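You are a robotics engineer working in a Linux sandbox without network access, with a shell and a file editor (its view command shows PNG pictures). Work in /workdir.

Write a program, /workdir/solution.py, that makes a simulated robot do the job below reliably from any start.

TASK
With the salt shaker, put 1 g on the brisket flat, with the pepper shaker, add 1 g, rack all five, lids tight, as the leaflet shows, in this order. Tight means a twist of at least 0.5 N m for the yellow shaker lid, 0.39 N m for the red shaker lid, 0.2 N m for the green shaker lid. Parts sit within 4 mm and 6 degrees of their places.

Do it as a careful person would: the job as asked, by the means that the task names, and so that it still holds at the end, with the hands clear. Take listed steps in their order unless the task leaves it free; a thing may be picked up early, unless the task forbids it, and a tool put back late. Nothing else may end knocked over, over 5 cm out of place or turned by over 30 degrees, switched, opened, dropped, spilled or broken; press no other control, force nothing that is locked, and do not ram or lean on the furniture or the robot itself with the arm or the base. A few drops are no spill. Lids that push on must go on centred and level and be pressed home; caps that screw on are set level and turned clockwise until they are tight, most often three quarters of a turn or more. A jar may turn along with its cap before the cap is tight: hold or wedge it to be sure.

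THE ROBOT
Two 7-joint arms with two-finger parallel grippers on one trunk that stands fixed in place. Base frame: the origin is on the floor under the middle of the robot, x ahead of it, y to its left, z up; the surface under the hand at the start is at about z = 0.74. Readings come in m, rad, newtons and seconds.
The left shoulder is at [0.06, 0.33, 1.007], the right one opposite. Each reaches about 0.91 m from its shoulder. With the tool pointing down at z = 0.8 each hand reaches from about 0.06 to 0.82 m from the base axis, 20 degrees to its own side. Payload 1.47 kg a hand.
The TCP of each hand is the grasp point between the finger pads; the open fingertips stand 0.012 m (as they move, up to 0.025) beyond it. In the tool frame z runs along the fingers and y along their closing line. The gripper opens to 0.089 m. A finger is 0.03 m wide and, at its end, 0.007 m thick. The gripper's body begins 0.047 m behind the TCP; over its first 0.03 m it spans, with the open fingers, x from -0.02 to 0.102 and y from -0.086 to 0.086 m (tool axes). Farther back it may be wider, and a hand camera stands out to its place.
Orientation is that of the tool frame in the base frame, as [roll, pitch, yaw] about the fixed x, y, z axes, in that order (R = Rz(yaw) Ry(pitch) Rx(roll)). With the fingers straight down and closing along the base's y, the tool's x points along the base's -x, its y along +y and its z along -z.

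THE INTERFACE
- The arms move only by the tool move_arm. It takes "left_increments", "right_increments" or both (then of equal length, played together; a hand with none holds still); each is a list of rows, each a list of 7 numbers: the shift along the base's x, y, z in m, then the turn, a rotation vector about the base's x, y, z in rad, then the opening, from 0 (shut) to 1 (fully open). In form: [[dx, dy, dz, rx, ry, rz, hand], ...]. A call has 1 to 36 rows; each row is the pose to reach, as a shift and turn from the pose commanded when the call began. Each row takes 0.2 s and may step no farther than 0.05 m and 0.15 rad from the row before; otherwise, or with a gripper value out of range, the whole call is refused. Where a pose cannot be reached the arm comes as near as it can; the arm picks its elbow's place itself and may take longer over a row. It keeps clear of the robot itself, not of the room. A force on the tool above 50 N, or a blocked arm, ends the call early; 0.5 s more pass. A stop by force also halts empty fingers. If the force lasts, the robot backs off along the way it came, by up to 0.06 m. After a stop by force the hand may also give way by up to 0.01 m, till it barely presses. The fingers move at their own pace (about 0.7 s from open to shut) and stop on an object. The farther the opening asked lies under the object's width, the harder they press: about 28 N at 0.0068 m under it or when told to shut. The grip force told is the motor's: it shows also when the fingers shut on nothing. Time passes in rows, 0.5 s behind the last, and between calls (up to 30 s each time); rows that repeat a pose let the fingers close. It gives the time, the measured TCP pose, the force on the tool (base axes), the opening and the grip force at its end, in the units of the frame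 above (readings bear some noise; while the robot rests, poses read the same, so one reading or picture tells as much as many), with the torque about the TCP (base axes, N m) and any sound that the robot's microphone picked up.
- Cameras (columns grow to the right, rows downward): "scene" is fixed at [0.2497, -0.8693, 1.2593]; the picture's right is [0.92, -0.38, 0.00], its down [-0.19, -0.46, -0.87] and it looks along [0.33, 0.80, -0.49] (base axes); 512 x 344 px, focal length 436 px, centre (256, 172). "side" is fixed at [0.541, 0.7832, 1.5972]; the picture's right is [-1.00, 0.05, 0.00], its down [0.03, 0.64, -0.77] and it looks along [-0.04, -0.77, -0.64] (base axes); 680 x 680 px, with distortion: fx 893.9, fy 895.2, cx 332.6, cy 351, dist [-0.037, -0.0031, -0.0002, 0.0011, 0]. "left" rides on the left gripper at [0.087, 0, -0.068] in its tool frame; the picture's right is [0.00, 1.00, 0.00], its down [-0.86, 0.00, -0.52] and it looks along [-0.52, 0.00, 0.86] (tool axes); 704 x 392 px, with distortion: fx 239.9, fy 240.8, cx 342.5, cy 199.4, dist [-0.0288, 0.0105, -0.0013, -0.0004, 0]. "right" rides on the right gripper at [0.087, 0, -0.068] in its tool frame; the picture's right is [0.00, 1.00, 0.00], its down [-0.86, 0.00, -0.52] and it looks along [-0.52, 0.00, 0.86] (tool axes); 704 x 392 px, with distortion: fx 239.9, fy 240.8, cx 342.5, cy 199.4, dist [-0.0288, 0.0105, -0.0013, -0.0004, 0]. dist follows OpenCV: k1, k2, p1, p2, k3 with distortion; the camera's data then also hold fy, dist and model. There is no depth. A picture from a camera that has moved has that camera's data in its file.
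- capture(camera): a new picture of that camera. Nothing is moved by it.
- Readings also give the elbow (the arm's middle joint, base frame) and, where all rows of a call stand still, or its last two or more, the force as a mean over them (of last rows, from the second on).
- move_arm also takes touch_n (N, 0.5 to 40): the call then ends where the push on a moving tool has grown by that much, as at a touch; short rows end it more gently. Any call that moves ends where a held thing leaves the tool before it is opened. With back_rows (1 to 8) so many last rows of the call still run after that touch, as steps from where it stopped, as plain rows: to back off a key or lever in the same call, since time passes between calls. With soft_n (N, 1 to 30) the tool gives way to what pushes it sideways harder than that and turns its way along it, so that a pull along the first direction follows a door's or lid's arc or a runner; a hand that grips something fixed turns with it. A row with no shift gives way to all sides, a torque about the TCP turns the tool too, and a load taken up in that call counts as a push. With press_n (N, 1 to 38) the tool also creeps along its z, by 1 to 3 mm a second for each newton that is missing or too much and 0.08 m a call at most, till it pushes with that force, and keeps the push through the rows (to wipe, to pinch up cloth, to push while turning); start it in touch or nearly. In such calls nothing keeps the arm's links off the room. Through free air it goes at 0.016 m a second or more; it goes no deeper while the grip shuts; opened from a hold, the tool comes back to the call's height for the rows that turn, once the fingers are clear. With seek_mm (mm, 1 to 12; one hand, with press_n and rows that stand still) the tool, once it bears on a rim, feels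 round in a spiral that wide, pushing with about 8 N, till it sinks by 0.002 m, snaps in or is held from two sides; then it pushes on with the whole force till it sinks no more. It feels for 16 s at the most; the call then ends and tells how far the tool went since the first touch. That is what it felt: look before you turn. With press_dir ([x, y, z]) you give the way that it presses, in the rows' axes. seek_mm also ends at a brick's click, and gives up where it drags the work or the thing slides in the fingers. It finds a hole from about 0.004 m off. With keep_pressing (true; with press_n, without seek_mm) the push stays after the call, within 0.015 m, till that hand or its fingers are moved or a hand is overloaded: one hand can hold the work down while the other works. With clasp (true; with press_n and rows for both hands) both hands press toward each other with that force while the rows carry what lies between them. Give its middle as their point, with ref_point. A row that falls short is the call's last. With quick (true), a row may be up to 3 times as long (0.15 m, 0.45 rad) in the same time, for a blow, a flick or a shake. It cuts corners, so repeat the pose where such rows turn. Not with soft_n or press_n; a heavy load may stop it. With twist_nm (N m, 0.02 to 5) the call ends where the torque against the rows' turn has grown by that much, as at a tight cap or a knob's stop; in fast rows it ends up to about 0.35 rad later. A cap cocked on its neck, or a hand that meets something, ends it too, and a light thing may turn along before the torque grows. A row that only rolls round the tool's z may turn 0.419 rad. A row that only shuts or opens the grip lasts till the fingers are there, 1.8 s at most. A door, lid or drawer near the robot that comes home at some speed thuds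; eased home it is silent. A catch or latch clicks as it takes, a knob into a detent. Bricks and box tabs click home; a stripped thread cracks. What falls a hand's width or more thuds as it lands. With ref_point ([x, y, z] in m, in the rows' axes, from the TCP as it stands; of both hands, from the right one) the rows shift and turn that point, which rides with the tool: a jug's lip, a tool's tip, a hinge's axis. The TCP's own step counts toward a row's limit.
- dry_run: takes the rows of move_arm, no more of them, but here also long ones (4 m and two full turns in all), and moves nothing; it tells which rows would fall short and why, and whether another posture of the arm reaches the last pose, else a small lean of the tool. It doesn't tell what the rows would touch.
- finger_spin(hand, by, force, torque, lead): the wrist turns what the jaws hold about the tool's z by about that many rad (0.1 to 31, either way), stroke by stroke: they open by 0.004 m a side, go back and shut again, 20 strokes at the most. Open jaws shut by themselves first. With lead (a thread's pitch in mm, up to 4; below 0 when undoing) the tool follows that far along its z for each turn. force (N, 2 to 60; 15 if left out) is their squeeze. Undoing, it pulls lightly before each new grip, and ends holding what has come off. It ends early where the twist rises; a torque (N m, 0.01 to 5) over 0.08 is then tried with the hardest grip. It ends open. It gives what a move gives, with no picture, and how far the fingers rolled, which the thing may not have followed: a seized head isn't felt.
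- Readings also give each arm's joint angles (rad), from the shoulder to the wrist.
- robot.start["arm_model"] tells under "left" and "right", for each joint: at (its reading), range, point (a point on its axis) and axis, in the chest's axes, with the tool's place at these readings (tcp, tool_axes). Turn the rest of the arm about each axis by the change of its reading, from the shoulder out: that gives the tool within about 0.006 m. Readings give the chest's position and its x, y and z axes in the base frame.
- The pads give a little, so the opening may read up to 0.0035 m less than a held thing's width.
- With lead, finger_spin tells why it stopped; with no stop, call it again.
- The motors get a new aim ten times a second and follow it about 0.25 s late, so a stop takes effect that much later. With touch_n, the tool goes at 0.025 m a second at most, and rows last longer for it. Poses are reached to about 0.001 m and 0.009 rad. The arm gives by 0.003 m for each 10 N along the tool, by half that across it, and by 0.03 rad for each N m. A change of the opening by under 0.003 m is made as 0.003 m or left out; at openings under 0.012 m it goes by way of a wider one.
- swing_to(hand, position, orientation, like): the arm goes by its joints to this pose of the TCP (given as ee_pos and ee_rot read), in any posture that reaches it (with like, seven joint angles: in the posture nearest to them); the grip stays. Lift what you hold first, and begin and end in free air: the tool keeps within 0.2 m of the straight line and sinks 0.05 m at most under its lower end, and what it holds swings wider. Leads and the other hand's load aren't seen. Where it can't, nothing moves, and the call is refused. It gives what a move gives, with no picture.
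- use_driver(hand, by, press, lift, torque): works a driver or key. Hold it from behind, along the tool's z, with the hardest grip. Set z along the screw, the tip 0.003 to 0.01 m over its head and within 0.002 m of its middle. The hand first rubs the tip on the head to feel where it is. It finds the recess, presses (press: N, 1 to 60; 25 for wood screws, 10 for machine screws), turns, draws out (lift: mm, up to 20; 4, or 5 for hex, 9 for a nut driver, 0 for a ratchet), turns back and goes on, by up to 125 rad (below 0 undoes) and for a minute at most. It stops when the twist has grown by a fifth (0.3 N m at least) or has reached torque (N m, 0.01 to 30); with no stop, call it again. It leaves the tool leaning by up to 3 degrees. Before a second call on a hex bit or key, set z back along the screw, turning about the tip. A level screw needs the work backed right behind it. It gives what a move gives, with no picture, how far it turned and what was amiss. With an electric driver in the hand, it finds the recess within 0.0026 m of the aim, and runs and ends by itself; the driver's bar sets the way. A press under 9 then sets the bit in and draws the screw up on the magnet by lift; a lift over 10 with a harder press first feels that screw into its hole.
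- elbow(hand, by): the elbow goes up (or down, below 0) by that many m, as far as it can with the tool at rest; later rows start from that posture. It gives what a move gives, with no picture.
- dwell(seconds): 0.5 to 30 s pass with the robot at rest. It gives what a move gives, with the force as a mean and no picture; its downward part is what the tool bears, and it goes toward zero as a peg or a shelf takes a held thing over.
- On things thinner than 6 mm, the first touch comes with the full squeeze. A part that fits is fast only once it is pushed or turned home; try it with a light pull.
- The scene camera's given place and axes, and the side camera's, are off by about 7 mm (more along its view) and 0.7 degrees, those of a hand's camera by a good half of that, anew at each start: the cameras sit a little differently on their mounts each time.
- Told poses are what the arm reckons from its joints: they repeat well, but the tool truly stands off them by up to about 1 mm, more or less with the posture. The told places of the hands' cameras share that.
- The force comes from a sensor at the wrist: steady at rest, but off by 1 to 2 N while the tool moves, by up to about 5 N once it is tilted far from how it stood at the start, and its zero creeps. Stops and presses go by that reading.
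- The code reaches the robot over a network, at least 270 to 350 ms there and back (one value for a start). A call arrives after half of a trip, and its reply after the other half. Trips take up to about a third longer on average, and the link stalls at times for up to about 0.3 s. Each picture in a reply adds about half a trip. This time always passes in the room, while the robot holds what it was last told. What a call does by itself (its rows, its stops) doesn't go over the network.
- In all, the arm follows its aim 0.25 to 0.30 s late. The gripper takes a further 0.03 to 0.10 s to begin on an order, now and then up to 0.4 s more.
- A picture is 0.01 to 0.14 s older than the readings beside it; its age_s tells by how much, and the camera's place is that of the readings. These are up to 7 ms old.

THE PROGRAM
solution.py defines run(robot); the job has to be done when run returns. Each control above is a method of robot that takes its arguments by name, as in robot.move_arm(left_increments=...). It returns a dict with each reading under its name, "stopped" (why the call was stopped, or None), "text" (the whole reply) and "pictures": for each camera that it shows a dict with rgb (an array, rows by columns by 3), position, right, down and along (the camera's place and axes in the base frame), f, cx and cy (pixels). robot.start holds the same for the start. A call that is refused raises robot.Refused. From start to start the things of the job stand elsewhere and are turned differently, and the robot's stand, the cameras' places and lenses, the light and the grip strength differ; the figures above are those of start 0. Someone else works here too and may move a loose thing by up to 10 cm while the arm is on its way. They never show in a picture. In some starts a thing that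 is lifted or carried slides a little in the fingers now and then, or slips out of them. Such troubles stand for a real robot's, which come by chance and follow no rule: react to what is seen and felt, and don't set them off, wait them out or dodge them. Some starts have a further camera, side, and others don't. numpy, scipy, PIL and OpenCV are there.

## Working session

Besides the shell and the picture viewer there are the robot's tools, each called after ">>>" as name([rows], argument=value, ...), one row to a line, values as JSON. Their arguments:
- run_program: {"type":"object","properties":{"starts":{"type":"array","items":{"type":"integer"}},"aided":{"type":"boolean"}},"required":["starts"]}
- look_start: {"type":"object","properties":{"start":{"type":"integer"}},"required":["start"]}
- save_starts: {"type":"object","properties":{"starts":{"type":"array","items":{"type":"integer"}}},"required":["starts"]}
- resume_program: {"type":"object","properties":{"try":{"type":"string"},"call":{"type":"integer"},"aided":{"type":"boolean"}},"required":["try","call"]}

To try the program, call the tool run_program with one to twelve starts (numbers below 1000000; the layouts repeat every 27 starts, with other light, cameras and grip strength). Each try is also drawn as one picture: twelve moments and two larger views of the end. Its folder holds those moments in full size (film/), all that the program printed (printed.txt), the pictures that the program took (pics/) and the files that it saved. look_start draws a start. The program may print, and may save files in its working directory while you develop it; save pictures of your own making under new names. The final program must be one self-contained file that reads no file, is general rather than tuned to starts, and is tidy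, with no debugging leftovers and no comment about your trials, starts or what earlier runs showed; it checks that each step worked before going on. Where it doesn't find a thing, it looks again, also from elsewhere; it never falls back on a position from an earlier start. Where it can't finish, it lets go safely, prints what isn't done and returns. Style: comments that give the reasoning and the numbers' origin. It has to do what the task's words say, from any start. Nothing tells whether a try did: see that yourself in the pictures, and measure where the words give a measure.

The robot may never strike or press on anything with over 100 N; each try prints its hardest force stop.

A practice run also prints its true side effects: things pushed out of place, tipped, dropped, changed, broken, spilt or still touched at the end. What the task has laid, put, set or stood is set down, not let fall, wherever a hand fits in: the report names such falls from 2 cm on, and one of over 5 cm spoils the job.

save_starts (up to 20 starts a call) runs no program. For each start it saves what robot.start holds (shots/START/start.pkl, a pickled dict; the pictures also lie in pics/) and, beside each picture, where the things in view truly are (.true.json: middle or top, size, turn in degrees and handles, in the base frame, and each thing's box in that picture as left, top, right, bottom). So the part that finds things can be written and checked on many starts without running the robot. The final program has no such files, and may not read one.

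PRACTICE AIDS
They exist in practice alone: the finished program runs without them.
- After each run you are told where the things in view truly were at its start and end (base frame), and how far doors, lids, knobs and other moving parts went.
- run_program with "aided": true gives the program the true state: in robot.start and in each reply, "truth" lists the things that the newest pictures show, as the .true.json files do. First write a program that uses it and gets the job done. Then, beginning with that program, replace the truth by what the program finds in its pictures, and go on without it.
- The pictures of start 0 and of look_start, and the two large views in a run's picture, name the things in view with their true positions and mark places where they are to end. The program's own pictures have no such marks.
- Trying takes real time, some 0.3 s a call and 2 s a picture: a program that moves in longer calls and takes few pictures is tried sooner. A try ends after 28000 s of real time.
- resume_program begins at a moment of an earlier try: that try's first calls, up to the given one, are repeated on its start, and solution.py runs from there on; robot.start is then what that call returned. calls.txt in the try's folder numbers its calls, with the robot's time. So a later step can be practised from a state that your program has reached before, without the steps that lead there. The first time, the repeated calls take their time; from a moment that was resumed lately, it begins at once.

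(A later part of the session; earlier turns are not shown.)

>>> run_program(starts=[0,16,14,41,68,95,122], aided=true)

```text
start 0: the program ran to its end; ended at 435 s after 218 calls; force stops 0; side effects: se salt is still touched; picture: runs/015_start0/film.png
truly, at the start (base frame, m): salt shaker middle [0.45, -0.261, 0.787], turned 135.0 degrees; brisket flat middle [0.555, -0.491, 0.761]; pepper shaker middle [0.537, -0.258, 0.787], turned 74.0 degrees; spice caddy middle [0.682, -0.221, 0.757], turned -99.0 degrees; garlic shaker middle [0.472, -0.127, 0.79], turned -164.0 degrees; paprika shaker middle [0.669, -0.034, 0.79], turned 176.0 degrees; thyme shaker middle [0.631, 0.137, 0.79], turned 157.0 degrees; white shaker lid middle [0.462, -0.021, 0.748], turned -75.0 degrees; black shaker lid middle [0.554, 0.075, 0.748], turned -86.0 degrees; yellow shaker lid middle [0.772, 0.112, 0.748], turned -88.0 degrees; red shaker lid middle [0.698, 0.059, 0.748], turned -106.0 degrees; green shaker lid middle [0.743, -0.019, 0.748], turned -89.0 degrees; zucchini slice middle [0.598, 0.63, 0.76], turned 7.0 degrees; skewer pan middle [0.613, 0.48, 0.752], turned -90.0 degrees; white prep board middle [0.635, 0.705, 0.744], turned -90.0 degrees; onion slice middle [0.745, 0.63, 0.761], turned 41.0 degrees
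truly, at the end (base frame, m): salt shaker middle [0.456, -0.252, 0.787], turned 126.0 degrees; brisket flat middle [0.555, -0.489, 0.761]; pepper shaker middle [0.537, -0.258, 0.787], turned 74.0 degrees; spice caddy middle [0.682, -0.221, 0.757], turned -99.0 degrees; garlic shaker middle [0.472, -0.127, 0.79], turned -164.0 degrees; paprika shaker middle [0.669, -0.034, 0.79], turned 176.0 degrees; thyme shaker middle [0.631, 0.137, 0.79], turned 157.0 degrees; white shaker lid middle [0.462, -0.021, 0.748], turned -75.0 degrees; black shaker lid middle [0.554, 0.075, 0.748], turned -86.0 degrees; yellow shaker lid middle [0.772, 0.112, 0.748], turned -88.0 degrees; red shaker lid middle [0.698, 0.059, 0.748], turned -106.0 degrees; green shaker lid middle [0.743, -0.019, 0.748], turned -89.0 degrees; zucchini slice middle [0.598, 0.63, 0.76], turned 7.0 degrees; small sheet pan middle [0.563, -0.49, 0.749], turned -99.0 degrees; skewer pan middle [0.613, 0.48, 0.752], turned -90.0 degrees; white prep board middle [0.635, 0.705, 0.744], turned -90.0 degrees

start 16: the program ran to its end; ended at 451 s after 218 calls; force stops 0; side effects: se pepper is still touched; picture: runs/015_start16/film.png
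truly, at the start (base frame, m): salt shaker middle [0.412, -0.064, 0.787], turned 3.0 degrees; brisket flat middle [0.661, -0.404, 0.761]; pepper shaker middle [0.466, -0.318, 0.787], turned -159.0 degrees; spice caddy middle [0.69, -0.114, 0.757], turned -108.0 degrees; garlic shaker middle [0.566, 0.234, 0.79], turned -104.0 degrees; paprika shaker middle [0.532, -0.169, 0.79], turned 176.0 degrees; thyme shaker middle [0.876, 0.157, 0.79], turned 151.0 degrees; white shaker lid middle [0.534, 0.011, 0.748], turned -114.0 degrees; black shaker lid middle [0.546, 0.1, 0.748], turned -83.0 degrees; yellow shaker lid middle [0.687, 0.075, 0.748], turned -116.0 degrees; red shaker lid middle [0.667, 0.167, 0.748], turned -82.0 degrees; green shaker lid middle [0.804, 0.073, 0.748], turned -81.0 degrees; skewer pan middle [0.663, 0.58, 0.752], turned -90.0 degrees; zucchini slice middle [0.648, 0.73, 0.76], turned 7.0 degrees; skewer crown middle [0.665, 0.38, 0.757], turned -90.0 degrees; white prep board middle [0.685, 0.805, 0.744], turned -90.0 degrees
truly, at the end (base frame, m): salt shaker middle [0.412, -0.064, 0.787], turned 3.0 degrees; brisket flat middle [0.665, -0.408, 0.772]; pepper shaker middle [0.466, -0.319, 0.787], turned -160.0 degrees; spice caddy middle [0.69, -0.114, 0.757], turned -108.0 degrees; garlic shaker middle [0.566, 0.234, 0.79], turned -104.0 degrees; paprika shaker middle [0.532, -0.169, 0.79], turned 176.0 degrees; thyme shaker middle [0.876, 0.157, 0.79], turned 151.0 degrees; white shaker lid middle [0.534, 0.011, 0.748], turned -114.0 degrees; black shaker lid middle [0.546, 0.1, 0.748], turned -83.0 degrees; yellow shaker lid middle [0.687, 0.075, 0.748], turned -116.0 degrees; red shaker lid middle [0.667, 0.167, 0.748], turned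 -82.0 degrees; green shaker lid middle [0.804, 0.073, 0.748], turned -81.0 degrees; small sheet pan middle [0.669, -0.402, 0.749], turned -85.0 degrees; skewer pan middle [0.663, 0.58, 0.752], turned -90.0 degrees; zucchini slice middle [0.648, 0.73, 0.76], turned 7.0 degrees; charcoal basket middle [0.482, -0.655, 0.77], turned 0.0 degrees

start 14: the program ran to its end; ended at 154 s after 71 calls; force stops 0; side effects: none; picture: runs/015_start14/film.png
truly, at the start (base frame, m): salt shaker middle [0.421, -0.143, 0.787], turned -10.0 degrees; brisket flat middle [0.559, -0.391, 0.761]; pepper shaker middle [0.397, 0.08, 0.787], turned -67.0 degrees; spice caddy middle [0.605, -0.118, 0.757], turned 121.0 degrees; garlic shaker middle [0.47, 0.219, 0.79], turned -156.0 degrees; paprika shaker middle [0.644, 0.069, 0.79], turned -101.0 degrees; thyme shaker middle [0.812, 0.164, 0.79], turned 158.0 degrees; white shaker lid middle [0.536, 0.065, 0.748], turned -96.0 degrees; black shaker lid middle [0.574, 0.169, 0.748], turned -102.0 degrees; yellow shaker lid middle [0.74, 0.189, 0.748], turned -95.0 degrees; red shaker lid middle [0.649, 0.175, 0.748], turned -96.0 degrees; green shaker lid middle [0.757, 0.091, 0.748], turned -93.0 degrees; skewer crown middle [0.615, 0.38, 0.757], turned -90.0 degrees; steel skewer middle [0.715, 0.306, 0.818], turned -90.0 degrees; steel skewer middle [0.715, 0.368, 0.818], turned -90.0 degrees; small sheet pan middle [0.566, -0.389, 0.749], turned -85.0 degrees
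truly, at the end (base frame, m): salt shaker middle [0.421, -0.143, 0.787], turned -10.0 degrees; brisket flat middle [0.559, -0.391, 0.761]; pepper shaker middle [0.397, 0.08, 0.787], turned -67.0 degrees; spice caddy middle [0.607, -0.118, 0.757], turned 121.0 degrees; garlic shaker middle [0.47, 0.219, 0.79], turned -156.0 degrees; paprika shaker middle [0.575, -0.138, 0.802], turned 152.0 degrees; thyme shaker middle [0.812, 0.164, 0.79], turned 158.0 degrees; white shaker lid middle [0.536, 0.065, 0.748], turned -96.0 degrees; black shaker lid middle [0.574, 0.169, 0.748], turned -102.0 degrees; red shaker lid middle [0.575, -0.138, 0.847], turned 82.0 degrees; green shaker lid middle [0.757, 0.091, 0.748], turned -93.0 degrees; small sheet pan middle [0.566, -0.389, 0.749], turned -85.0 degrees; leaflet middle [0.896, -0.15, 0.873], turned -90.0 degrees; charcoal basket middle [0.432, -0.655, 0.77], turned 0.0 degrees; charcoal briquette middle [0.398, -0.787, 0.754], turned -87.0 degrees; charcoal briquette middle [0.471, -0.787, 0.754], turned -92.0 degrees

start 41: the program ran to its end; ended at 151 s after 71 calls; force stops 0; side effects: none; picture: runs/015_start41/film.png
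truly, at the start (base frame, m): salt shaker middle [0.421, -0.143, 0.787], turned -10.0 degrees; brisket flat middle [0.559, -0.391, 0.761]; pepper shaker middle [0.397, 0.08, 0.787], turned -67.0 degrees; spice caddy middle [0.605, -0.118, 0.757], turned 121.0 degrees; garlic shaker middle [0.47, 0.219, 0.79], turned -156.0 degrees; paprika shaker middle [0.644, 0.069, 0.79], turned -101.0 degrees; thyme shaker middle [0.812, 0.164, 0.79], turned 158.0 degrees; white shaker lid middle [0.536, 0.065, 0.748], turned -96.0 degrees; black shaker lid middle [0.574, 0.169, 0.748], turned -102.0 degrees; yellow shaker lid middle [0.74, 0.189, 0.748], turned -95.0 degrees; red shaker lid middle [0.649, 0.175, 0.748], turned -96.0 degrees; green shaker lid middle [0.757, 0.091, 0.748], turned -93.0 degrees; skewer crown middle [0.615, 0.38, 0.757], turned -90.0 degrees; steel skewer middle [0.715, 0.306, 0.818], turned -90.0 degrees; small sheet pan middle [0.566, -0.389, 0.749], turned -85.0 degrees; steel skewer middle [0.715, 0.368, 0.818], turned -90.0 degrees
truly, at the end (base frame, m): salt shaker middle [0.421, -0.143, 0.787], turned -10.0 degrees; brisket flat middle [0.559, -0.391, 0.761]; pepper shaker middle [0.397, 0.08, 0.787], turned -67.0 degrees; spice caddy middle [0.608, -0.118, 0.757], turned 120.0 degrees; garlic shaker middle [0.47, 0.219, 0.79], turned -156.0 degrees; paprika shaker middle [0.576, -0.136, 0.802], turned 151.0 degrees; thyme shaker middle [0.812, 0.164, 0.79], turned 158.0 degrees; white shaker lid middle [0.536, 0.065, 0.748], turned -96.0 degrees; black shaker lid middle [0.574, 0.169, 0.748], turned -102.0 degrees; yellow shaker lid middle [0.74, 0.189, 0.748], turned -95.0 degrees; red shaker lid middle [0.576, -0.136, 0.847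], turned 85.0 degrees; green shaker lid middle [0.757, 0.091, 0.748], turned -93.0 degrees; small sheet pan middle [0.566, -0.389, 0.749], turned -85.0 degrees; charcoal basket middle [0.432, -0.655, 0.77], turned 0.0 degrees; leaflet middle [0.896, -0.15, 0.873], turned -90.0 degrees; charcoal briquette middle [0.398, -0.787, 0.754], turned -87.0 degrees

start 68: the program ran to its end; ended at 150 s after 73 calls; force stops 0; side effects: none; picture: runs/015_start68/film.png
truly, at the start (base frame, m): salt shaker middle [0.421, -0.143, 0.787], turned -10.0 degrees; brisket flat middle [0.559, -0.391, 0.761]; pepper shaker middle [0.397, 0.08, 0.787], turned -67.0 degrees; spice caddy middle [0.605, -0.118, 0.757], turned 121.0 degrees; garlic shaker middle [0.47, 0.219, 0.79], turned -156.0 degrees; paprika shaker middle [0.644, 0.069, 0.79], turned -101.0 degrees; thyme shaker middle [0.812, 0.164, 0.79], turned 158.0 degrees; white shaker lid middle [0.536, 0.065, 0.748], turned -96.0 degrees; black shaker lid middle [0.574, 0.169, 0.748], turned -102.0 degrees; yellow shaker lid middle [0.74, 0.189, 0.748], turned -95.0 degrees; red shaker lid middle [0.649, 0.175, 0.748], turned -96.0 degrees; green shaker lid middle [0.757, 0.091, 0.748], turned -93.0 degrees; small sheet pan middle [0.566, -0.389, 0.749], turned -85.0 degrees; leaflet middle [0.896, -0.15, 0.873], turned -90.0 degrees; skewer crown middle [0.615, 0.38, 0.757], turned -90.0 degrees; steel skewer middle [0.715, 0.306, 0.818], turned -90.0 degrees
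truly, at the end (base frame, m): salt shaker middle [0.656, -0.134, 0.799], turned 5.0 degrees; brisket flat middle [0.559, -0.391, 0.761]; pepper shaker middle [0.614, -0.066, 0.799], turned -79.0 degrees; spice caddy middle [0.605, -0.118, 0.757], turned 121.0 degrees; garlic shaker middle [0.47, 0.219, 0.79], turned -156.0 degrees; paprika shaker middle [0.644, 0.069, 0.79], turned -101.0 degrees; thyme shaker middle [0.812, 0.164, 0.79], turned 158.0 degrees; white shaker lid middle [0.656, -0.134, 0.842], turned -88.0 degrees; black shaker lid middle [0.614, -0.066, 0.842], turned -113.0 degrees; yellow shaker lid middle [0.74, 0.189, 0.748], turned -95.0 degrees; red shaker lid middle [0.649, 0.175, 0.748], turned -96.0 degrees; green shaker lid middle [0.757, 0.091, 0.748], turned -93.0 degrees; leaflet middle [0.896, -0.15, 0.873], turned -90.0 degrees; charcoal basket middle [0.432, -0.655, 0.77], turned 0.0 degrees; small sheet pan middle [0.566, -0.389, 0.749], turned -85.0 degrees; charcoal briquette middle [0.398, -0.787, 0.754], turned -87.0 degrees

start 95: the program ran to its end; ended at 100 s after 52 calls; force stops 0; side effects: se paprika/cap on the floor; picture: runs/015_start95/film.png
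truly, at the start (base frame, m): salt shaker middle [0.421, -0.143, 0.787], turned -10.0 degrees; brisket flat middle [0.559, -0.391, 0.761]; pepper shaker middle [0.397, 0.08, 0.787], turned -67.0 degrees; spice caddy middle [0.605, -0.118, 0.757], turned 121.0 degrees; garlic shaker middle [0.47, 0.219, 0.79], turned -156.0 degrees; paprika shaker middle [0.644, 0.069, 0.79], turned -101.0 degrees; thyme shaker middle [0.812, 0.164, 0.79], turned 158.0 degrees; white shaker lid middle [0.536, 0.065, 0.748], turned -96.0 degrees; black shaker lid middle [0.574, 0.169, 0.748], turned -102.0 degrees; yellow shaker lid middle [0.74, 0.189, 0.748], turned -95.0 degrees; red shaker lid middle [0.649, 0.175, 0.748], turned -96.0 degrees; green shaker lid middle [0.757, 0.091, 0.748], turned -93.0 degrees; small sheet pan middle [0.566, -0.389, 0.749], turned -85.0 degrees; leaflet middle [0.896, -0.15, 0.873], turned -90.0 degrees; zucchini slice middle [0.598, 0.73, 0.76], turned 7.0 degrees; skewer pan middle [0.613, 0.58, 0.752], turned -90.0 degrees
truly, at the end (base frame, m): salt shaker middle [0.421, -0.143, 0.787], turned -10.0 degrees; brisket flat middle [0.559, -0.391, 0.761]; pepper shaker middle [0.397, 0.08, 0.787], turned -67.0 degrees; spice caddy middle [0.606, -0.118, 0.757], turned 121.0 degrees; garlic shaker middle [0.47, 0.219, 0.79], turned -156.0 degrees; paprika shaker middle [0.574, -0.137, 0.802], turned -130.0 degrees; thyme shaker middle [0.812, 0.164, 0.79], turned 158.0 degrees; white shaker lid middle [0.536, 0.065, 0.748], turned -96.0 degrees; black shaker lid middle [0.574, 0.169, 0.748], turned -102.0 degrees; yellow shaker lid middle [0.74, 0.189, 0.748], turned -95.0 degrees; green shaker lid middle [0.757, 0.091, 0.748], turned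 -93.0 degrees; charcoal basket middle [0.432, -0.655, 0.77], turned 0.0 degrees; small sheet pan middle [0.566, -0.389, 0.749], turned -85.0 degrees; leaflet middle [0.896, -0.15, 0.873], turned -90.0 degrees; charcoal briquette middle [0.398, -0.787, 0.754], turned -87.0 degrees; charcoal briquette middle [0.471, -0.787, 0.754], turned -92.0 degrees

start 122: the program crashed; ended at 95 s after 43 calls; force stops 0; side effects: se paprika is still touched; picture: runs/015_start122/film.png
truly, at the start (base frame, m): salt shaker middle [0.421, -0.143, 0.787], turned -10.0 degrees; brisket flat middle [0.559, -0.391, 0.761]; pepper shaker middle [0.397, 0.08, 0.787], turned -67.0 degrees; spice caddy middle [0.605, -0.118, 0.757], turned 121.0 degrees; garlic shaker middle [0.47, 0.219, 0.79], turned -156.0 degrees; paprika shaker middle [0.644, 0.069, 0.79], turned -101.0 degrees; thyme shaker middle [0.812, 0.164, 0.79], turned 158.0 degrees; white shaker lid middle [0.536, 0.065, 0.748], turned -96.0 degrees; black shaker lid middle [0.574, 0.169, 0.748], turned -102.0 degrees; yellow shaker lid middle [0.74, 0.189, 0.748], turned -95.0 degrees; red shaker lid middle [0.649, 0.175, 0.748], turned -96.0 degrees; green shaker lid middle [0.757, 0.091, 0.748], turned -93.0 degrees; skewer crown middle [0.615, 0.38, 0.757], turned -90.0 degrees; steel skewer middle [0.715, 0.306, 0.818], turned -90.0 degrees; small sheet pan middle [0.566, -0.389, 0.749], turned -85.0 degrees; steel skewer middle [0.715, 0.368, 0.818], turned -90.0 degrees
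truly, at the end (base frame, m): salt shaker middle [0.421, -0.143, 0.787], turned -10.0 degrees; brisket flat middle [0.559, -0.391, 0.761]; pepper shaker middle [0.397, 0.08, 0.787], turned -67.0 degrees; spice caddy middle [0.581, -0.123, 0.757], turned 119.0 degrees; garlic shaker middle [0.47, 0.219, 0.79], turned -156.0 degrees; paprika shaker middle [0.538, -0.14, 0.807], turned -100.0 degrees; thyme shaker middle [0.812, 0.164, 0.79], turned 158.0 degrees; white shaker lid middle [0.536, 0.065, 0.748], turned -96.0 degrees; black shaker lid middle [0.574, 0.169, 0.748], turned -102.0 degrees; yellow shaker lid middle [0.74, 0.189, 0.748], turned -95.0 degrees; red shaker lid middle [0.514, -0.076, 0.781], turned -2.0 degrees; green shaker lid middle [0.757, 0.091, 0.748], turned -93.0 degrees; small sheet pan middle [0.566, -0.389, 0.749], turned -85.0 degrees; leaflet middle [0.896, -0.15, 0.873], turned -90.0 degrees; charcoal basket middle [0.432, -0.655, 0.77], turned 0.0 degrees; charcoal briquette middle [0.398, -0.787, 0.754], turned -87.0 degrees
Traceback (most recent call last):
  File "solution.py", line 224, in run
    R=down(r(-40)); j=rack(b,T,h,'red',R); z=rundown(b,h,'red',j,5.0,4)
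                                             ~~~~~~~^^^^^^^^^^^^^^^^^^^
  File "solution.py", line 194, in rundown
    for part in range(2): about(b,h,piv,DN,a/2,rstep=0.4 if span>2.5 else 0.14)
                          ~~~~~^^^^^^^^^^^^^^^^^^^^^^^^^^^^^^^^^^^^^^^^^^^^^^^^
  File "solution.py", line 156, in about
    return b.rows(h,rows+rows[-1:]*kw.pop('hold',0),tag,**kw)
           ~~~~~~^^^^^^^^^^^^^^^^^^^^^^^^^^^^^^^^^^^^^^^^^^^^
  File "solution.py", line 58, in rows
    s.last=s.r.move_arm(**{h+'_increments':inc},**kw)
           ~~~~~~~~~~~~^^^^^^^^^^^^^^^^^^^^^^^^^^^^^^
Refused: row 1 steps farther than a row can; nothing moved
```

```bash
cd /workdir; grep -E "weights|shakes" runs/015_start0/log.txt runs/015_start16/log.txt | cut -c1-220 | grep -E "weights|88|shakes 2 "; grep -c . runs/015_start0/log.txt;  sed -e 's/stopped in row \([0-9]*\) (left hand): /STOP\1 /' runs/015_start14/log.txt | cut -c1-170 | tail -n +28
```

```text
runs/015_start0/log.txt:weights [1.78, 1.86, 1.81, 1.74, 1.74, 1.76, 1.74, 1.84, 1.78, 1.78, 1.77, 1.86, 1.91, 1.8] mean 1.7979 se 0.014 wall 211
runs/015_start0/log.txt:shakes 2 wall 281
runs/015_start0/log.txt:shakes 88 wall 1460
runs/015_start0/log.txt:weights [1.56, 1.74, 1.61, 1.65, 1.65, 1.66, 1.67, 1.58, 1.6, 1.64, 1.64, 1.68, 1.55, 1.61] mean 1.6314 se 0.0136 wall 4803
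runs/015_start16/log.txt:weights [1.09, 1.05, 1.13, 1.09, 0.98, 1.04, 1.02, 1.11, 1.11, 1.08, 1.12, 1.07, 0.99, 1.16] mean 1.0743 se 0.0141 wall 220
runs/015_start16/log.txt:shakes 2 wall 295
runs/015_start16/log.txt:shakes 88 wall 1646
runs/015_start16/log.txt:weights [0.92, 0.98, 1.01, 0.96, 1.0, 0.91, 0.95, 0.98, 0.93, 1.05, 1.03, 0.98, 1.03, 0.99] mean 0.98 se 0.0114 wall 2483
58
turn l t 61.5 p [0.5752, -0.1366, 0.8631] F [-1.4, 0.0, 6.2] M [0.09, 0.08, 0.02] w 0.0476 27.7   
      jar [0.575, -0.137, 0.802] 30.0 0 rel 269.0 lid [0.575, -0.137, 0.849] 1 caddy [0.605, -0.118, 0.757] 121.0 0
ease l t 62.6 p [0.5757, -0.1359, 0.8633] F [-0.7, -0.7, 0.5] M [-0.09, -0.03, -0.01] w 0.0476 27.6   
grip l t 63.9 p [0.5758, -0.1356, 0.8632] F [-0.32, 0.14, 0.05] M [-0.08, -0.06, -0.01] w 0.0596 0.1   
turn l t 66.9 p [0.5737, -0.1363, 0.8629] F [0.1, 0.6, 0.1] M [-0.09, 0.02, 0.0] w 0.0596 0.1   
turn l t 69.2 p [0.5749, -0.1368, 0.8625] F [-0.2, 1.1, -0.4] M [-0.16, -0.02, -0.01] w 0.0596 0.0   
 l t 70.3 p [0.575, -0.1366, 0.8627] F [0.1, 0.54, -0.1] M [-0.07, 0.03, -0.01] w 0.0596 0.1   
grip l t 72.1 p [0.575, -0.1366, 0.8628] F [0.14, 0.46, -0.08] M [-0.06, 0.03, -0.02] w 0.0476 28.0   
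press l t 73.6 p [0.5752, -0.1367, 0.8627] F [-1.14, 1.78, 5.94] M [0.02, 0.21, -0.02] w 0.0476 28.2   
turn l t 78.6 p [0.5749, -0.137, 0.8615] F [0.0, 0.3, 5.0] M [0.06, 0.01, 0.03] w 0.0476 28.1   
      jar [0.575, -0.137, 0.802] 27.0 0 rel 49.0 lid [0.575, -0.137, 0.847] 0 caddy [0.605, -0.118, 0.757] 121.0 0
turn l t 80.0 p [0.5737, -0.1363, 0.8617] F [0.5, 1.1, 0.7] M [0.04, 0.03, -0.04] w 0.0476 27.7  STOP3 the torque grew by the amount asked; the commanded pose is n 
      jar [0.574, -0.137, 0.802] 22.0 0 rel 55.0 lid [0.574, -0.137, 0.847] 0 caddy [0.605, -0.118, 0.757] 121.0 0
ease l t 81.0 p [0.5737, -0.1365, 0.8617] F [0.15, 0.97, 0.44] M [0.02, 0.01, -0.02] w 0.0476 27.4   
grip l t 82.3 p [0.5737, -0.1365, 0.8616] F [0.07, 0.42, 0.18] M [-0.05, 0.03, -0.02] w 0.06 0.0   
turn l t 84.0 p [0.575, -0.1377, 0.8613] F [0.0, 0.4, 0.2] M [-0.06, 0.0, -0.02] w 0.06 0.1   
turn l t 85.7 p [0.5762, -0.1365, 0.8609] F [0.1, 0.3, -0.4] M [-0.03, 0.0, 0.0] w 0.06 0.1   
 l t 86.7 p [0.5756, -0.1362, 0.861] F [0.0, 0.3, 0.1] M [-0.05, -0.01, -0.01] w 0.06 0.1   
grip l t 88.5 p [0.5753, -0.1365, 0.8612] F [-0.26, 0.31, 0.22] M [-0.07, -0.02, -0.02] w 0.0476 28.2   
dir [0.85749293 0.51449576 0.        ]
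wedge 0 l t 90.6 p [0.5759, -0.1379, 0.8613] F [-3.8, 2.66, 13.31] M [0.13, 0.16, 0.02] w 0.0476 27.9   
      jar [0.575, -0.138, 0.802] 22.0 1 rel 55.0 lid [0.576, -0.138, 0.847] 1 caddy [0.605, -0.118, 0.757] 121.0 0
twist l t 94.3 p [0.5765, -0.1376, 0.8611] F [-3.07, 2.78, 13.67] M [0.11, 0.21, 0.1] w 0.0476 27.9   
      jar [0.576, -0.137, 0.802] 7.0 1 rel 63.0 lid [0.576, -0.138, 0.847] 1 caddy [0.605, -0.118, 0.757] 121.0 0
wedge 0.004 l t 96.0 p [0.5789, -0.1365, 0.8615] F [-4.21, 2.25, 14.13] M [0.1, 0.07, 0.05] w 0.0476 27.9   
      jar [0.577, -0.137, 0.803] 7.0 2 rel 63.0 lid [0.578, -0.137, 0.848] 2 caddy [0.605, -0.118, 0.757] 121.0 0
twist l t 99.1 p [0.5779, -0.1369, 0.8612] F [-4.19, 2.72, 14.05] M [-0.05, 0.27, 0.02] w 0.0476 27.9   
      jar [0.577, -0.137, 0.802] -16.0 2 rel 62.0 lid [0.578, -0.137, 0.848] 2 caddy [0.605, -0.118, 0.757] 121.0 0
wedge 0.007 l t 100.8 p [0.58, -0.1357, 0.8616] F [-4.97, 3.02, 14.24] M [0.1, 0.15, 0.05] w 0.0476 27.6   
      jar [0.577, -0.136, 0.803] -16.0 2 rel 62.0 lid [0.579, -0.137, 0.848] 2 caddy [0.605, -0.118, 0.757] 121.0 0
twist l t 104.1 p [0.5789, -0.1355, 0.8613] F [-5.48, 3.15, 14.35] M [0.19, 0.3, 0.08] w 0.0476 27.5   
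      jar [0.577, -0.136, 0.802] -39.0 2 rel 62.0 lid [0.578, -0.136, 0.848] 2 caddy [0.605, -0.118, 0.757] 121.0 0
wedge 0.009 l t 105.7 p [0.5804, -0.1347, 0.8613] F [-5.36, 2.1, 14.83] M [0.18, 0.27, 0.06] w 0.0476 27.3   
      jar [0.578, -0.136, 0.803] -39.0 2 rel 62.0 lid [0.579, -0.136, 0.848] 2 caddy [0.606, -0.118, 0.757] 121.0 0
twist l t 108.6 p [0.5796, -0.1338, 0.8613] F [-6.99, 3.24, 15.27] M [0.38, 0.44, 0.1] w 0.0476 27.7   
      jar [0.577, -0.135, 0.803] -61.0 2 rel 63.0 lid [0.578, -0.135, 0.848] 2 caddy [0.606, -0.118, 0.757] 121.0 0
wedge 0.011 l t 110.3 p [0.5814, -0.1329, 0.8616] F [-6.3, 2.27, 14.94] M [0.35, 0.24, 0.06] w 0.0476 28.2   
      jar [0.578, -0.135, 0.803] -61.0 3 rel 63.0 lid [0.58, -0.134, 0.848] 3 caddy [0.606, -0.118, 0.757] 121.0 0
twist l t 113.4 p [0.5829, -0.1322, 0.8617] F [-4.95, 3.44, 15.7] M [0.39, 0.23, 0.06] w 0.048 28.1   
      jar [0.578, -0.135, 0.803] -84.0 5 rel 63.0 lid [0.581, -0.133, 0.848] 5 caddy [0.606, -0.118, 0.757] 121.0 0
wedge 0.013 l t 115.0 p [0.5841, -0.1314, 0.862] F [-4.67, 2.73, 16.03] M [0.35, 0.24, 0.05] w 0.048 27.9   
      jar [0.579, -0.135, 0.804] -84.0 6 rel 63.0 lid [0.583, -0.133, 0.848] 6 caddy [0.606, -0.118, 0.757] 121.0 0
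twist l t 117.9 p [0.5858, -0.1316, 0.8616] F [-2.52, 1.8, 14.69] M [0.23, 0.11, 0.02] w 0.0476 27.7   
      jar [0.579, -0.135, 0.804] -107.0 6 rel 63.0 lid [0.584, -0.133, 0.849] 6 caddy [0.606, -0.118, 0.757] 121.0 0
wedge 0.015 l t 119.6 p [0.5868, -0.1305, 0.862] F [-1.72, 1.63, 15.06] M [0.19, 0.06, 0.01] w 0.0476 28.0   
      jar [0.58, -0.134, 0.804] -107.0 7 rel 63.0 lid [0.585, -0.132, 0.849] 7 caddy [0.606, -0.118, 0.757] 121.0 0
twist l t 124.1 p [0.587, -0.1312, 0.8619] F [-1.83, 1.25, 14.38] M [0.04, 0.15, 0.01] w 0.0476 28.0   
      jar [0.58, -0.135, 0.804] -130.0 7 rel 63.0 lid [0.585, -0.133, 0.849] 7 caddy [0.606, -0.118, 0.757] 121.0 0
wedge 0.017 l t 125.8 p [0.5884, -0.1304, 0.8621] F [-2.37, 0.27, 15.51] M [0.04, 0.11, 0.01] w 0.0476 27.4   
      jar [0.581, -0.135, 0.804] -130.0 8 rel 63.0 lid [0.586, -0.132, 0.849] 8 caddy [0.606, -0.118, 0.757] 121.0 0
twist l t 130.2 p [0.5878, -0.1312, 0.8619] F [-3.05, 0.35, 15.59] M [0.01, 0.18, 0.01] w 0.0476 27.5   
      jar [0.58, -0.135, 0.804] -151.0 8 rel 65.0 lid [0.586, -0.133, 0.849] 8 caddy [0.606, -0.118, 0.757] 121.0 0
wedge 0.019 l t 131.9 p [0.5893, -0.1301, 0.862] F [-3.44, 0.11, 16.01] M [-0.07, 0.22, 0.01] w 0.0476 27.8   
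      jar [0.581, -0.134, 0.804] -151.0 9 rel 65.0 lid [0.587, -0.132, 0.849] 9 caddy [0.606, -0.118, 0.757] 121.0 0
twist l t 136.0 p [0.5883, -0.1292, 0.8619] F [-4.29, 0.12, 16.18] M [0.05, 0.27, 0.03] w 0.0476 28.1   
      jar [0.58, -0.134, 0.804] -175.0 8 rel 64.0 lid [0.586, -0.131, 0.849] 8 caddy [0.606, -0.118, 0.757] 121.0 0
wedge 0.021 l t 137.7 p [0.5896, -0.1288, 0.8621] F [-4.46, -0.72, 16.27] M [-0.01, 0.2, 0.0] w 0.0476 27.9   
      jar [0.581, -0.134, 0.804] -175.0 9 rel 64.0 lid [0.587, -0.131, 0.849] 9 caddy [0.606, -0.118, 0.757] 121.0 0
twist l t 141.7 p [0.589, -0.1273, 0.8617] F [-4.63, 0.88, 16.64] M [0.06, 0.43, 0.02] w 0.0476 27.5   
      jar [0.581, -0.133, 0.804] 164.0 9 rel 65.0 lid [0.587, -0.129, 0.849] 9 caddy [0.606, -0.118, 0.757] 121.0 0
wedge 0.024 l t 143.7 p [0.591, -0.1258, 0.8621] F [-3.79, -0.35, 17.4] M [-0.05, 0.24, 0.01] w 0.0476 28.1   
      jar [0.582, -0.133, 0.805] 164.0 10 rel 65.0 lid [0.588, -0.128, 0.849] 10 caddy [0.606, -0.118, 0.757] 121.0 0
twist l t 147.6 p [0.5911, -0.1253, 0.8618] F [-4.4, 2.2, 17.9] M [0.1, 0.31, 0.12] w 0.0476 27.4   ['left hand out of reach, approached as far as the arm can: row 7 (row
      jar [0.581, -0.133, 0.805] 152.0 11 rel 69.0 lid [0.588, -0.127, 0.849] 11 caddy [0.607, -0.118, 0.757] 121.0 0
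upright l t 150.6 p [0.5753, -0.1373, 0.8599] F [-4.26, 1.63, 14.95] M [0.18, 0.47, 0.01] w 0.0476 26.9   
grip l t 152.3 p [0.5758, -0.1374, 0.8595] F [-0.07, 0.62, 0.16] M [-0.06, 0.01, -0.01] w 0.0596 0.0   
      jar [0.575, -0.138, 0.802] 152.0 0 rel 70.0 lid [0.575, -0.138, 0.847] 0 caddy [0.607, -0.118, 0.757] 121.0 0
 l t 153.8 p [0.5762, -0.1351, 0.927] F [-0.3, -0.3, -0.1] M [0.02, -0.05, -0.02] w 0.0596 0.0   
      jar [0.575, -0.138, 0.802] 152.0 0 rel 70.0 lid [0.575, -0.138, 0.847] 0 caddy [0.607, -0.118, 0.757] 121.0 0
```

```bash
cd /workdir; f(){ sed -e 's/stopped in row \([0-9]*\) (left hand): /STOP\1 /' -e 's/caddy \[0.605, -0.118, 0.757\] 121.0 0//' runs/015_start$1/log.txt | cut -c1-${2:-150}; }; f 41 | grep -A1 "^twist" | grep -v "^--"; echo; f 68 190 | grep -A1 -E "push|pull|STOP" | grep -v "^--"
```

```text
twist l t 91.9 p [0.5762, -0.1375, 0.8566] F [-3.26, 3.2, 14.1] M [0.1, 0.24, 0.1] w 0.0476 28.0   
      jar [0.576, -0.137, 0.802] 10.0 1 rel 63.0 lid [0.576, -0.138, 0.847] 1 
twist l t 97.6 p [0.5763, -0.1368, 0.8565] F [-6.19, 1.97, 14.38] M [0.1, 0.46, 0.09] w 0.0476 27.9   
      jar [0.576, -0.137, 0.802] -13.0 1 rel 63.0 lid [0.576, -0.137, 0.847] 1 
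twist l t 103.3 p [0.5771, -0.1362, 0.8565] F [-7.81, 1.16, 14.71] M [0.09, 0.53, 0.11] w 0.0476 28.5   
      jar [0.576, -0.136, 0.802] -33.0 1 rel 66.0 lid [0.577, -0.136, 0.847] 1 caddy [0.606, -0.118, 0.757] 121.0 0
twist l t 107.8 p [0.5791, -0.1355, 0.8569] F [-6.75, 0.35, 14.77] M [0.11, 0.4, 0.1] w 0.0476 27.6   
      jar [0.577, -0.136, 0.803] -57.0 2 rel 65.0 lid [0.579, -0.136, 0.848] 2 caddy [0.606, -0.118, 0.757] 121.0 0
twist l t 112.3 p [0.5819, -0.1355, 0.8571] F [-5.6, -1.2, 13.85] M [-0.1, 0.31, 0.12] w 0.0473 28.5   
      jar [0.579, -0.136, 0.803] -80.0 4 rel 65.0 lid [0.581, -0.136, 0.848] 4 caddy [0.606, -0.118, 0.757] 121.0 0
twist l t 117.6 p [0.5829, -0.1368, 0.8575] F [-6.38, -3.79, 14.05] M [-0.35, 0.46, 0.11] w 0.0473 27.8   
      jar [0.579, -0.136, 0.803] -102.0 4 rel 66.0 lid [0.583, -0.137, 0.848] 4 caddy [0.606, -0.118, 0.757] 121.0 0
twist l t 123.3 p [0.5822, -0.1375, 0.8572] F [-9.05, -6.18, 13.52] M [-0.63, 0.69, 0.16] w 0.0473 27.6   
      jar [0.579, -0.137, 0.803] -125.0 4 rel 66.0 lid [0.582, -0.138, 0.848] 4 caddy [0.607, -0.118, 0.757] 121.0 0
twist l t 129.0 p [0.5825, -0.1362, 0.8568] F [-12.08, -4.31, 14.77] M [-0.44, 0.89, 0.17] w 0.0473 27.2   
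      jar [0.58, -0.135, 0.803] -147.0 3 rel 66.0 lid [0.582, -0.136, 0.848] 3 caddy [0.609, -0.117, 0.757] 121.0 0
twist l t 135.0 p [0.5835, -0.1331, 0.8566] F [-12.46, -1.86, 15.96] M [-0.07, 0.95, 0.18] w 0.0476 27.7   
      jar [0.581, -0.134, 0.803] -170.0 2 rel 66.0 lid [0.583, -0.133, 0.848] 2 caddy [0.61, -0.116, 0.757] 121.0 0
twist l t 139.9 p [0.5893, -0.1314, 0.8567] F [-8.5, -1.61, 15.12] M [-0.09, 0.59, 0.12] w 0.0476 27.8   
      jar [0.588, -0.132, 0.802] 168.0 2 rel 67.0 lid [0.589, -0.131, 0.848] 2 caddy [0.617, -0.115, 0.757] 120.0 0
twist l t 144.9 p [0.5921, -0.1292, 0.8566] F [-8.54, -1.62, 15.2] M [0.04, 0.48, 0.11] w 0.0476 28.3   
      jar [0.588, -0.131, 0.803] 145.0 4 rel 66.0 lid [0.592, -0.13, 0.848] 4 caddy [0.617, -0.115, 0.757] 120.0 0

 l t 21.7 p [0.6151, -0.0652, 0.8406] F [0.6, -0.3, 0.3] M [-0.06, -0.07, 0.0] w 0.0488 28.1  STOP10 the force on the tool changed by as much as was asked; the  
      jar [0.615, -0.066, 0.8] -78.0 1 rel 24.0 lid [0.574, 0.169, 0.748] 0 
 l t 34.1 p [0.574, 0.1699, 0.7591] F [-0.3, 0.1, 1.0] M [0.0, 0.0, -0.01] w 0.0691 0.3  STOP8 the force on the tool changed by as much as was asked; the c 
 l t 35.2 p [0.5739, 0.1697, 0.7626] F [0.1, 0.1, 0.2] M [-0.02, 0.02, 0.01] w 0.0688 0.0   
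 l t 46.9 p [0.6135, -0.0655, 0.8694] F [0.0, 0.0, 0.9] M [0.02, 0.01, 0.0] w 0.0536 28.0  STOP9 the force on the tool changed by as much as was asked; the c 
      jar [0.614, -0.065, 0.8] -78.0 0 rel 34.0 lid [0.613, -0.066, 0.855] 0 
push l t 49.2 p [0.6155, -0.066, 0.8691] F [0.09, 0.36, 7.04] M [0.06, -0.17, 0.01] w 0.0536 28.1   
      jar [0.615, -0.066, 0.8] -78.0 1 rel 34.0 lid [0.615, -0.067, 0.855] 1 
push l t 51.5 p [0.6136, -0.0653, 0.8578] F [0.51, -0.24, 0.13] M [0.03, 0.01, -0.01] w 0.0536 28.0   
      jar [0.614, -0.065, 0.8] -78.0 0 rel 34.0 lid [0.613, -0.066, 0.844] 0 
push l t 53.9 p [0.6146, -0.0657, 0.8571] F [-0.65, 1.06, 7.44] M [0.06, 0.06, -0.01] w 0.0536 27.2   
      jar [0.614, -0.066, 0.799] -78.0 0 rel 34.0 lid [0.614, -0.066, 0.843] 0 
push l t 56.2 p [0.615, -0.0658, 0.8559] F [-2.8, 2.85, 13.98] M [0.14, 0.22, -0.05] w 0.0536 27.9   ['heard: snap']
      jar [0.615, -0.066, 0.799] -78.0 0 rel 34.0 lid [0.615, -0.066, 0.842] 0 
push l t 58.5 p [0.6157, -0.0664, 0.8562] F [-4.4, 4.4, 19.93] M [0.13, 0.24, -0.08] w 0.0536 27.6   
      jar [0.615, -0.066, 0.8] -78.0 0 rel 34.0 lid [0.616, -0.067, 0.842] 0 
push l t 60.8 p [0.617, -0.067, 0.8562] F [-5.78, 5.28, 27.1] M [0.08, 0.18, -0.04] w 0.0536 28.2   
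      jar [0.616, -0.067, 0.8] -79.0 1 rel 33.0 lid [0.617, -0.067, 0.842] 1 
pull l t 65.7 p [0.6163, -0.0668, 0.8596] F [0.68, -0.2, -1.05] M [0.0, -0.04, -0.01] w 0.0536 27.8   
      jar [0.615, -0.066, 0.803] -79.0 2 rel 34.0 lid [0.616, -0.067, 0.846] 2 
 l t 85.5 p [0.657, -0.1345, 0.8584] F [0.8, -0.2, -1.4] M [0.03, -0.02, 0.0] w 0.0483 27.6  STOP6 the force on the tool changed by as much as was asked; the c 
      jar [0.656, -0.134, 0.817] 0.0 1 rel 96.0 lid [0.536, 0.065, 0.748] 0 
 l t 104.4 p [0.6609, -0.1336, 0.8556] F [0.9, 0.6, -1.6] M [0.07, -0.07, -0.02] w 0.0477 26.0  STOP3 the force on the tool changed by as much as was asked; the c 
grip l t 105.8 p [0.661, -0.1338, 0.8559] F [0.2, 0.0, -0.33] M [0.02, 0.02, -0.01] w 0.0664 0.1   
 l t 115.1 p [0.5355, 0.0646, 0.7626] F [-0.2, 0.1, 0.6] M [0.01, 0.0, 0.01] w 0.0691 0.1  STOP7 the force on the tool changed by as much as was asked; the c 
 l t 116.3 p [0.5353, 0.0645, 0.7668] F [0.2, -0.2, 0.0] M [0.0, 0.01, -0.02] w 0.0691 0.1   
 l t 129.7 p [0.6566, -0.1328, 0.8617] F [0.1, 0.0, 0.8] M [-0.01, -0.01, -0.01] w 0.0536 27.9  STOP13 the force on the tool changed by as much as was asked; the  
      jar [0.656, -0.133, 0.799] 5.0 0 rel 93.0 lid [0.656, -0.133, 0.844] 2 
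push l t 132.0 p [0.6568, -0.1333, 0.8613] F [-0.51, 0.55, 5.94] M [-0.04, -0.08, -0.01] w 0.0536 27.4   
      jar [0.656, -0.133, 0.8] 5.0 0 rel 93.0 lid [0.657, -0.134, 0.843] 2 
push l t 134.3 p [0.6576, -0.134, 0.8604] F [-2.28, 1.12, 10.92] M [-0.08, 0.02, -0.01] w 0.0536 27.7   ['heard: snap']
      jar [0.657, -0.134, 0.8] 5.0 1 rel 93.0 lid [0.657, -0.134, 0.842] 1 
push l t 136.6 p [0.6578, -0.1342, 0.8604] F [-4.26, 2.8, 17.05] M [0.07, 0.16, -0.01] w 0.0536 27.7   
      jar [0.657, -0.134, 0.8] 5.0 1 rel 93.0 lid [0.658, -0.135, 0.842] 1 
push l t 138.8 p [0.6585, -0.1349, 0.8605] F [-5.23, 3.68, 22.73] M [0.1, 0.16, 0.01] w 0.0536 27.5   
      jar [0.658, -0.135, 0.8] 5.0 2 rel 93.0 lid [0.659, -0.136, 0.843] 2 
push l t 141.1 p [0.66, -0.1359, 0.8606] F [-5.53, 3.64, 28.01] M [0.06, 0.14, 0.01] w 0.0536 27.3   
      jar [0.659, -0.135, 0.8] 5.0 2 rel 93.0 lid [0.66, -0.136, 0.843] 2 
push l t 143.4 p [0.6605, -0.1359, 0.8566] F [-5.93, 4.34, 30.15] M [0.07, 0.04, 0.02] w 0.0531 27.5   
      jar [0.659, -0.135, 0.8] 5.0 2 rel 93.0 lid [0.66, -0.136, 0.842] 2 
pull l t 146.6 p [0.6601, -0.1359, 0.8599] F [0.05, -0.4, -1.85] M [0.03, -0.03, 0.0] w 0.0531 27.0   
      jar [0.658, -0.135, 0.803] 5.0 2 rel 94.0 lid [0.659, -0.136, 0.846] 2 
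```

```bash
cd /workdir; f(){ sed -e 's/stopped in row \([0-9]*\) (left hand): /STOP\1 /' -e 's/caddy \[0.605, -0.118, 0.757\] 121.0 0//' runs/015_start$1/log.txt | cut -c1-${2:-150}; }; f 95 200 | head -36 | tail -n +8; echo; f 122 200 | head -32
```

```text
 l t 22.0 p [0.5752, -0.1366, 0.8399] F [-0.3, -0.1, 0.4] M [0.04, -0.01, 0.01] w 0.0422 27.8  STOP10 the force on the tool changed by as much as was asked; the  
      jar [0.575, -0.137, 0.802] -115.0 0 rel 341.0 lid [0.649, 0.175, 0.748] 0 
grip l t 23.2 p [0.5752, -0.1365, 0.8399] F [-0.18, -0.08, 0.18] M [0.03, -0.02, 0.01] w 0.0663 0.0   
 l t 25.1 p [0.5749, -0.1363, 0.9602] F [-0.1, -0.2, 0.4] M [0.04, 0.01, -0.01] w 0.0663 0.1   
      jar [0.574, -0.137, 0.802] -115.0 0 rel 341.0 lid [0.649, 0.175, 0.748] 0 
 l t 29.0 p [0.6482, 0.1747, 0.92] F [-0.2, -0.3, 0.0] M [0.05, -0.02, 0.0] w 0.0694 0.0   
 l t 32.0 p [0.6488, 0.175, 0.7802] F [-0.1, -0.4, 0.0] M [0.05, -0.01, 0.02] w 0.0694 0.1   
 l t 34.3 p [0.6495, 0.1755, 0.7633] F [0.1, -0.2, 0.2] M [0.0, -0.01, 0.0] w 0.0694 0.1  STOP6 the force on the tool changed by as much as was asked; the c 
 l t 36.2 p [0.6493, 0.1756, 0.7677] F [0.0, -0.1, 0.2] M [0.02, 0.01, 0.0] w 0.0694 0.0   
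grip l t 38.2 p [0.6483, 0.1749, 0.7676] F [0.36, -0.49, 1.43] M [0.06, -0.01, 0.01] w 0.0476 27.6   
 l t 40.1 p [0.6476, 0.1748, 0.9296] F [0.0, -0.1, -0.2] M [0.01, 0.0, 0.0] w 0.0476 27.6   
 l t 43.2 p [0.5746, -0.1365, 0.9293] F [0.3, 0.1, 0.1] M [0.01, 0.02, 0.0] w 0.0476 27.8   
 l t 44.7 p [0.5731, -0.1373, 0.8917] F [0.26, -0.55, -0.12] M [0.04, 0.02, 0.0] w 0.0476 27.8   
      jar [0.574, -0.137, 0.802] -115.0 0 rel 356.0 lid [0.573, -0.138, 0.873] 0 
 l t 47.4 p [0.5737, -0.1374, 0.8799] F [-0.2, -0.1, 0.7] M [0.01, -0.03, 0.0] w 0.0476 27.0  STOP6 the force on the tool changed by as much as was asked; the c 
      jar [0.575, -0.137, 0.802] -115.0 0 rel 356.0 lid [0.574, -0.138, 0.861] 0 
turn l t 49.9 p [0.5728, -0.1374, 0.8798] F [0.2, -0.1, 0.1] M [0.03, 0.03, 0.03] w 0.0476 28.3   
press l t 51.4 p [0.5736, -0.1378, 0.8799] F [-1.01, 0.61, 5.55] M [0.16, 0.02, 0.03] w 0.0476 28.3   
turn l t 55.1 p [0.5751, -0.1379, 0.883] F [0.2, 1.1, 8.0] M [0.2, -0.09, 0.03] w 0.0476 28.1   
      jar [0.582, -0.139, 0.805] -124.0 12 rel 346.0 lid [0.575, -0.139, 0.864] 1 
turn l t 56.5 p [0.5765, -0.1357, 0.8837] F [0.2, -0.2, 0.2] M [0.04, 0.01, 0.0] w 0.0476 27.6  STOP3 the torque grew by the amount asked; the commanded pose is n 
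      jar [0.583, -0.14, 0.805] -125.0 14 rel 356.0 lid [0.577, -0.137, 0.865] 0 
ease l t 57.6 p [0.5755, -0.1371, 0.8835] F [0.0, -0.05, 0.92] M [0.06, -0.04, 0.03] w 0.0476 27.5   
grip l t 58.8 p [0.5755, -0.1371, 0.8834] F [-0.07, -0.21, 0.3] M [0.05, 0.0, 0.02] w 0.0595 0.0   
turn l t 60.9 p [0.5741, -0.1366, 0.8834] F [-0.3, -0.5, 0.0] M [0.05, -0.04, 0.02] w 0.0595 0.0   
turn l t 62.9 p [0.5715, -0.1359, 0.8829] F [0.0, -0.1, 0.2] M [-0.01, 0.01, 0.0] w 0.0595 0.2   ['heard: thud']
 l t 63.9 p [0.5729, -0.1388, 0.8835] F [-0.1, -0.3, 0.0] M [0.04, -0.01, 0.03] w 0.0595 0.1   
grip l t 65.4 p [0.5731, -0.1388, 0.8834] F [-0.09, -0.28, 0.05] M [0.03, -0.01, 0.02] w 0.0 23.0   
dir [0.85260125 0.52256206 0.        ]

swing r t 3.4 p [0.3504, -0.55, 1.0498] F [0.2, -0.2, -0.1] M [0.03, 0.04, 0.0] w 0.0887 0.1 ('q', [-0.7, -0.5, -0.01, 2.31, 0.12, 1.2, -0.74])  
swing l t 7.1 p [0.6442, 0.0687, 0.9503] F [-0.1, 0.2, 0.1] M [-0.03, -0.02, 0.0] w 0.0887 0.0 ('q', [0.41, 0.62, 0.01, 1.23, -0.01, 1.29, -0.27])  
 l t 9.7 p [0.6439, 0.0691, 0.8279] F [0.18, -0.24, -0.42] M [0.02, 0.01, 0.01] w 0.0689 0.2   
grip l t 11.7 p [0.6439, 0.069, 0.8283] F [0.0, -0.15, 0.04] M [0.02, 0.02, 0.0] w 0.0432 27.5   
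 l t 13.5 p [0.644, 0.0689, 0.9704] F [0.0, 0.0, -0.3] M [0.0, -0.01, 0.0] w 0.0432 27.7   
 l t 17.4 p [0.5736, -0.1342, 0.9703] F [0.2, 0.0, -0.6] M [0.0, 0.02, 0.0] w 0.0432 27.7   
 l t 19.4 p [0.5759, -0.137, 0.8755] F [0.16, -0.21, -0.73] M [0.02, -0.03, 0.0] w 0.0432 27.8   
 l t 21.1 p [0.5759, -0.1374, 0.8711] F [0.1, 0.0, -0.5] M [0.01, 0.01, 0.0] w 0.0432 27.6   ['left hand out of reach, approached as far as the arm can: row 2 (row 2: joint 4 at its end (1 is at the s
      jar [0.576, -0.137, 0.833] -101.0 0 rel 355.0 lid [0.649, 0.175, 0.748] 0 
 l t 39.4 p [0.5764, -0.1413, 0.8594] F [0.14, 2.64, 6.8] M [0.1, -0.21, 0.02] w 0.0432 27.6   ['left hand out of reach, approached as far as the arm can: row 5, 6 (row 5: joint 4 at its end (1 is at 
      jar [0.576, -0.14, 0.821] -101.0 4 rel 355.0 lid [0.649, 0.175, 0.748] 0 
 l t 40.7 p [0.5764, -0.1412, 0.8595] F [0.3, 0.2, 0.5] M [0.01, 0.01, 0.0] w 0.0432 27.5  STOP3 the force on the tool changed by as much as was asked; the c ['left hand out of reach, approached as fa
grip l t 42.0 p [0.5763, -0.1412, 0.8594] F [0.12, 0.09, 0.35] M [0.0, 0.0, 0.0] w 0.0665 0.0   
 l t 43.9 p [0.5754, -0.1396, 0.9498] F [0.1, 0.0, 0.0] M [-0.01, 0.02, 0.0] w 0.0665 0.0   ['left hand out of reach, approached as far as the arm can: row 4 (row 4: the arm is stretched; short by 0.0
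      jar [0.567, -0.125, 0.81] -105.0 20 rel 351.0 lid [0.649, 0.175, 0.748] 0 
 l t 47.2 p [0.6491, 0.1744, 0.9192] F [0.0, -0.2, 0.0] M [0.01, -0.01, 0.0] w 0.0695 0.1   
 l t 49.3 p [0.6493, 0.175, 0.7798] F [-0.1, -0.1, 0.5] M [0.01, -0.01, 0.0] w 0.0695 0.1   
 l t 51.7 p [0.6499, 0.1752, 0.7594] F [-0.1, -0.3, 0.7] M [0.02, -0.01, -0.01] w 0.0695 0.1  STOP8 the force on the tool changed by as much as was asked; the c 
 l t 52.8 p [0.6498, 0.1753, 0.7634] F [0.1, 0.1, 0.0] M [-0.01, 0.01, 0.0] w 0.0695 0.1   
grip l t 54.6 p [0.65, 0.1749, 0.7638] F [-0.31, 0.1, 1.52] M [0.01, -0.03, 0.0] w 0.0476 27.6   
 l t 56.5 p [0.6485, 0.1761, 0.9297] F [0.2, 0.2, -0.2] M [-0.03, 0.02, -0.01] w 0.0476 27.5   
 l t 59.4 p [0.5673, -0.1243, 0.9304] F [0.3, 0.9, 0.0] M [-0.12, 0.03, 0.0] w 0.0476 27.7   
 l t 61.1 p [0.5664, -0.1248, 0.8883] F [0.34, -0.15, -0.19] M [-0.02, -0.01, 0.0] w 0.0476 28.5   
      jar [0.567, -0.125, 0.81] -105.0 20 rel 351.0 lid [0.567, -0.125, 0.873] 0 
 l t 63.3 p [0.5665, -0.1255, 0.8831] F [0.2, -0.1, 0.8] M [-0.02, 0.02, 0.0] w 0.0476 27.9  STOP5 the force on the tool changed by as much as was asked; the c 
      jar [0.567, -0.126, 0.81] -105.0 20 rel 351.0 lid [0.567, -0.125, 0.868] 0 
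turn l t 65.7 p [0.5676, -0.1243, 0.8829] F [-0.2, -0.1, 0.3] M [0.01, -0.06, 0.0] w 0.0476 27.3   
press l t 67.3 p [0.5677, -0.1238, 0.8781] F [0.21, -0.1, 0.01] M [-0.01, 0.04, 0.0] w 0.0476 27.7   
turn l t 70.8 p [0.5665, -0.1256, 0.8763] F [0.2, 0.3, -0.1] M [-0.05, 0.02, 0.01] w 0.0476 28.2   
      jar [0.575, -0.137, 0.802] -95.0 0 rel 1.0 lid [0.567, -0.125, 0.861] 0 
turn l t 74.3 p [0.5668, -0.1235, 0.876] F [-0.1, 0.3, 0.2] M [-0.04, -0.04, -0.01] w 0.0476 27.6   
      jar [0.575, -0.137, 0.802] -95.0 0 rel 144.0 lid [0.566, -0.123, 0.861] 0 
```

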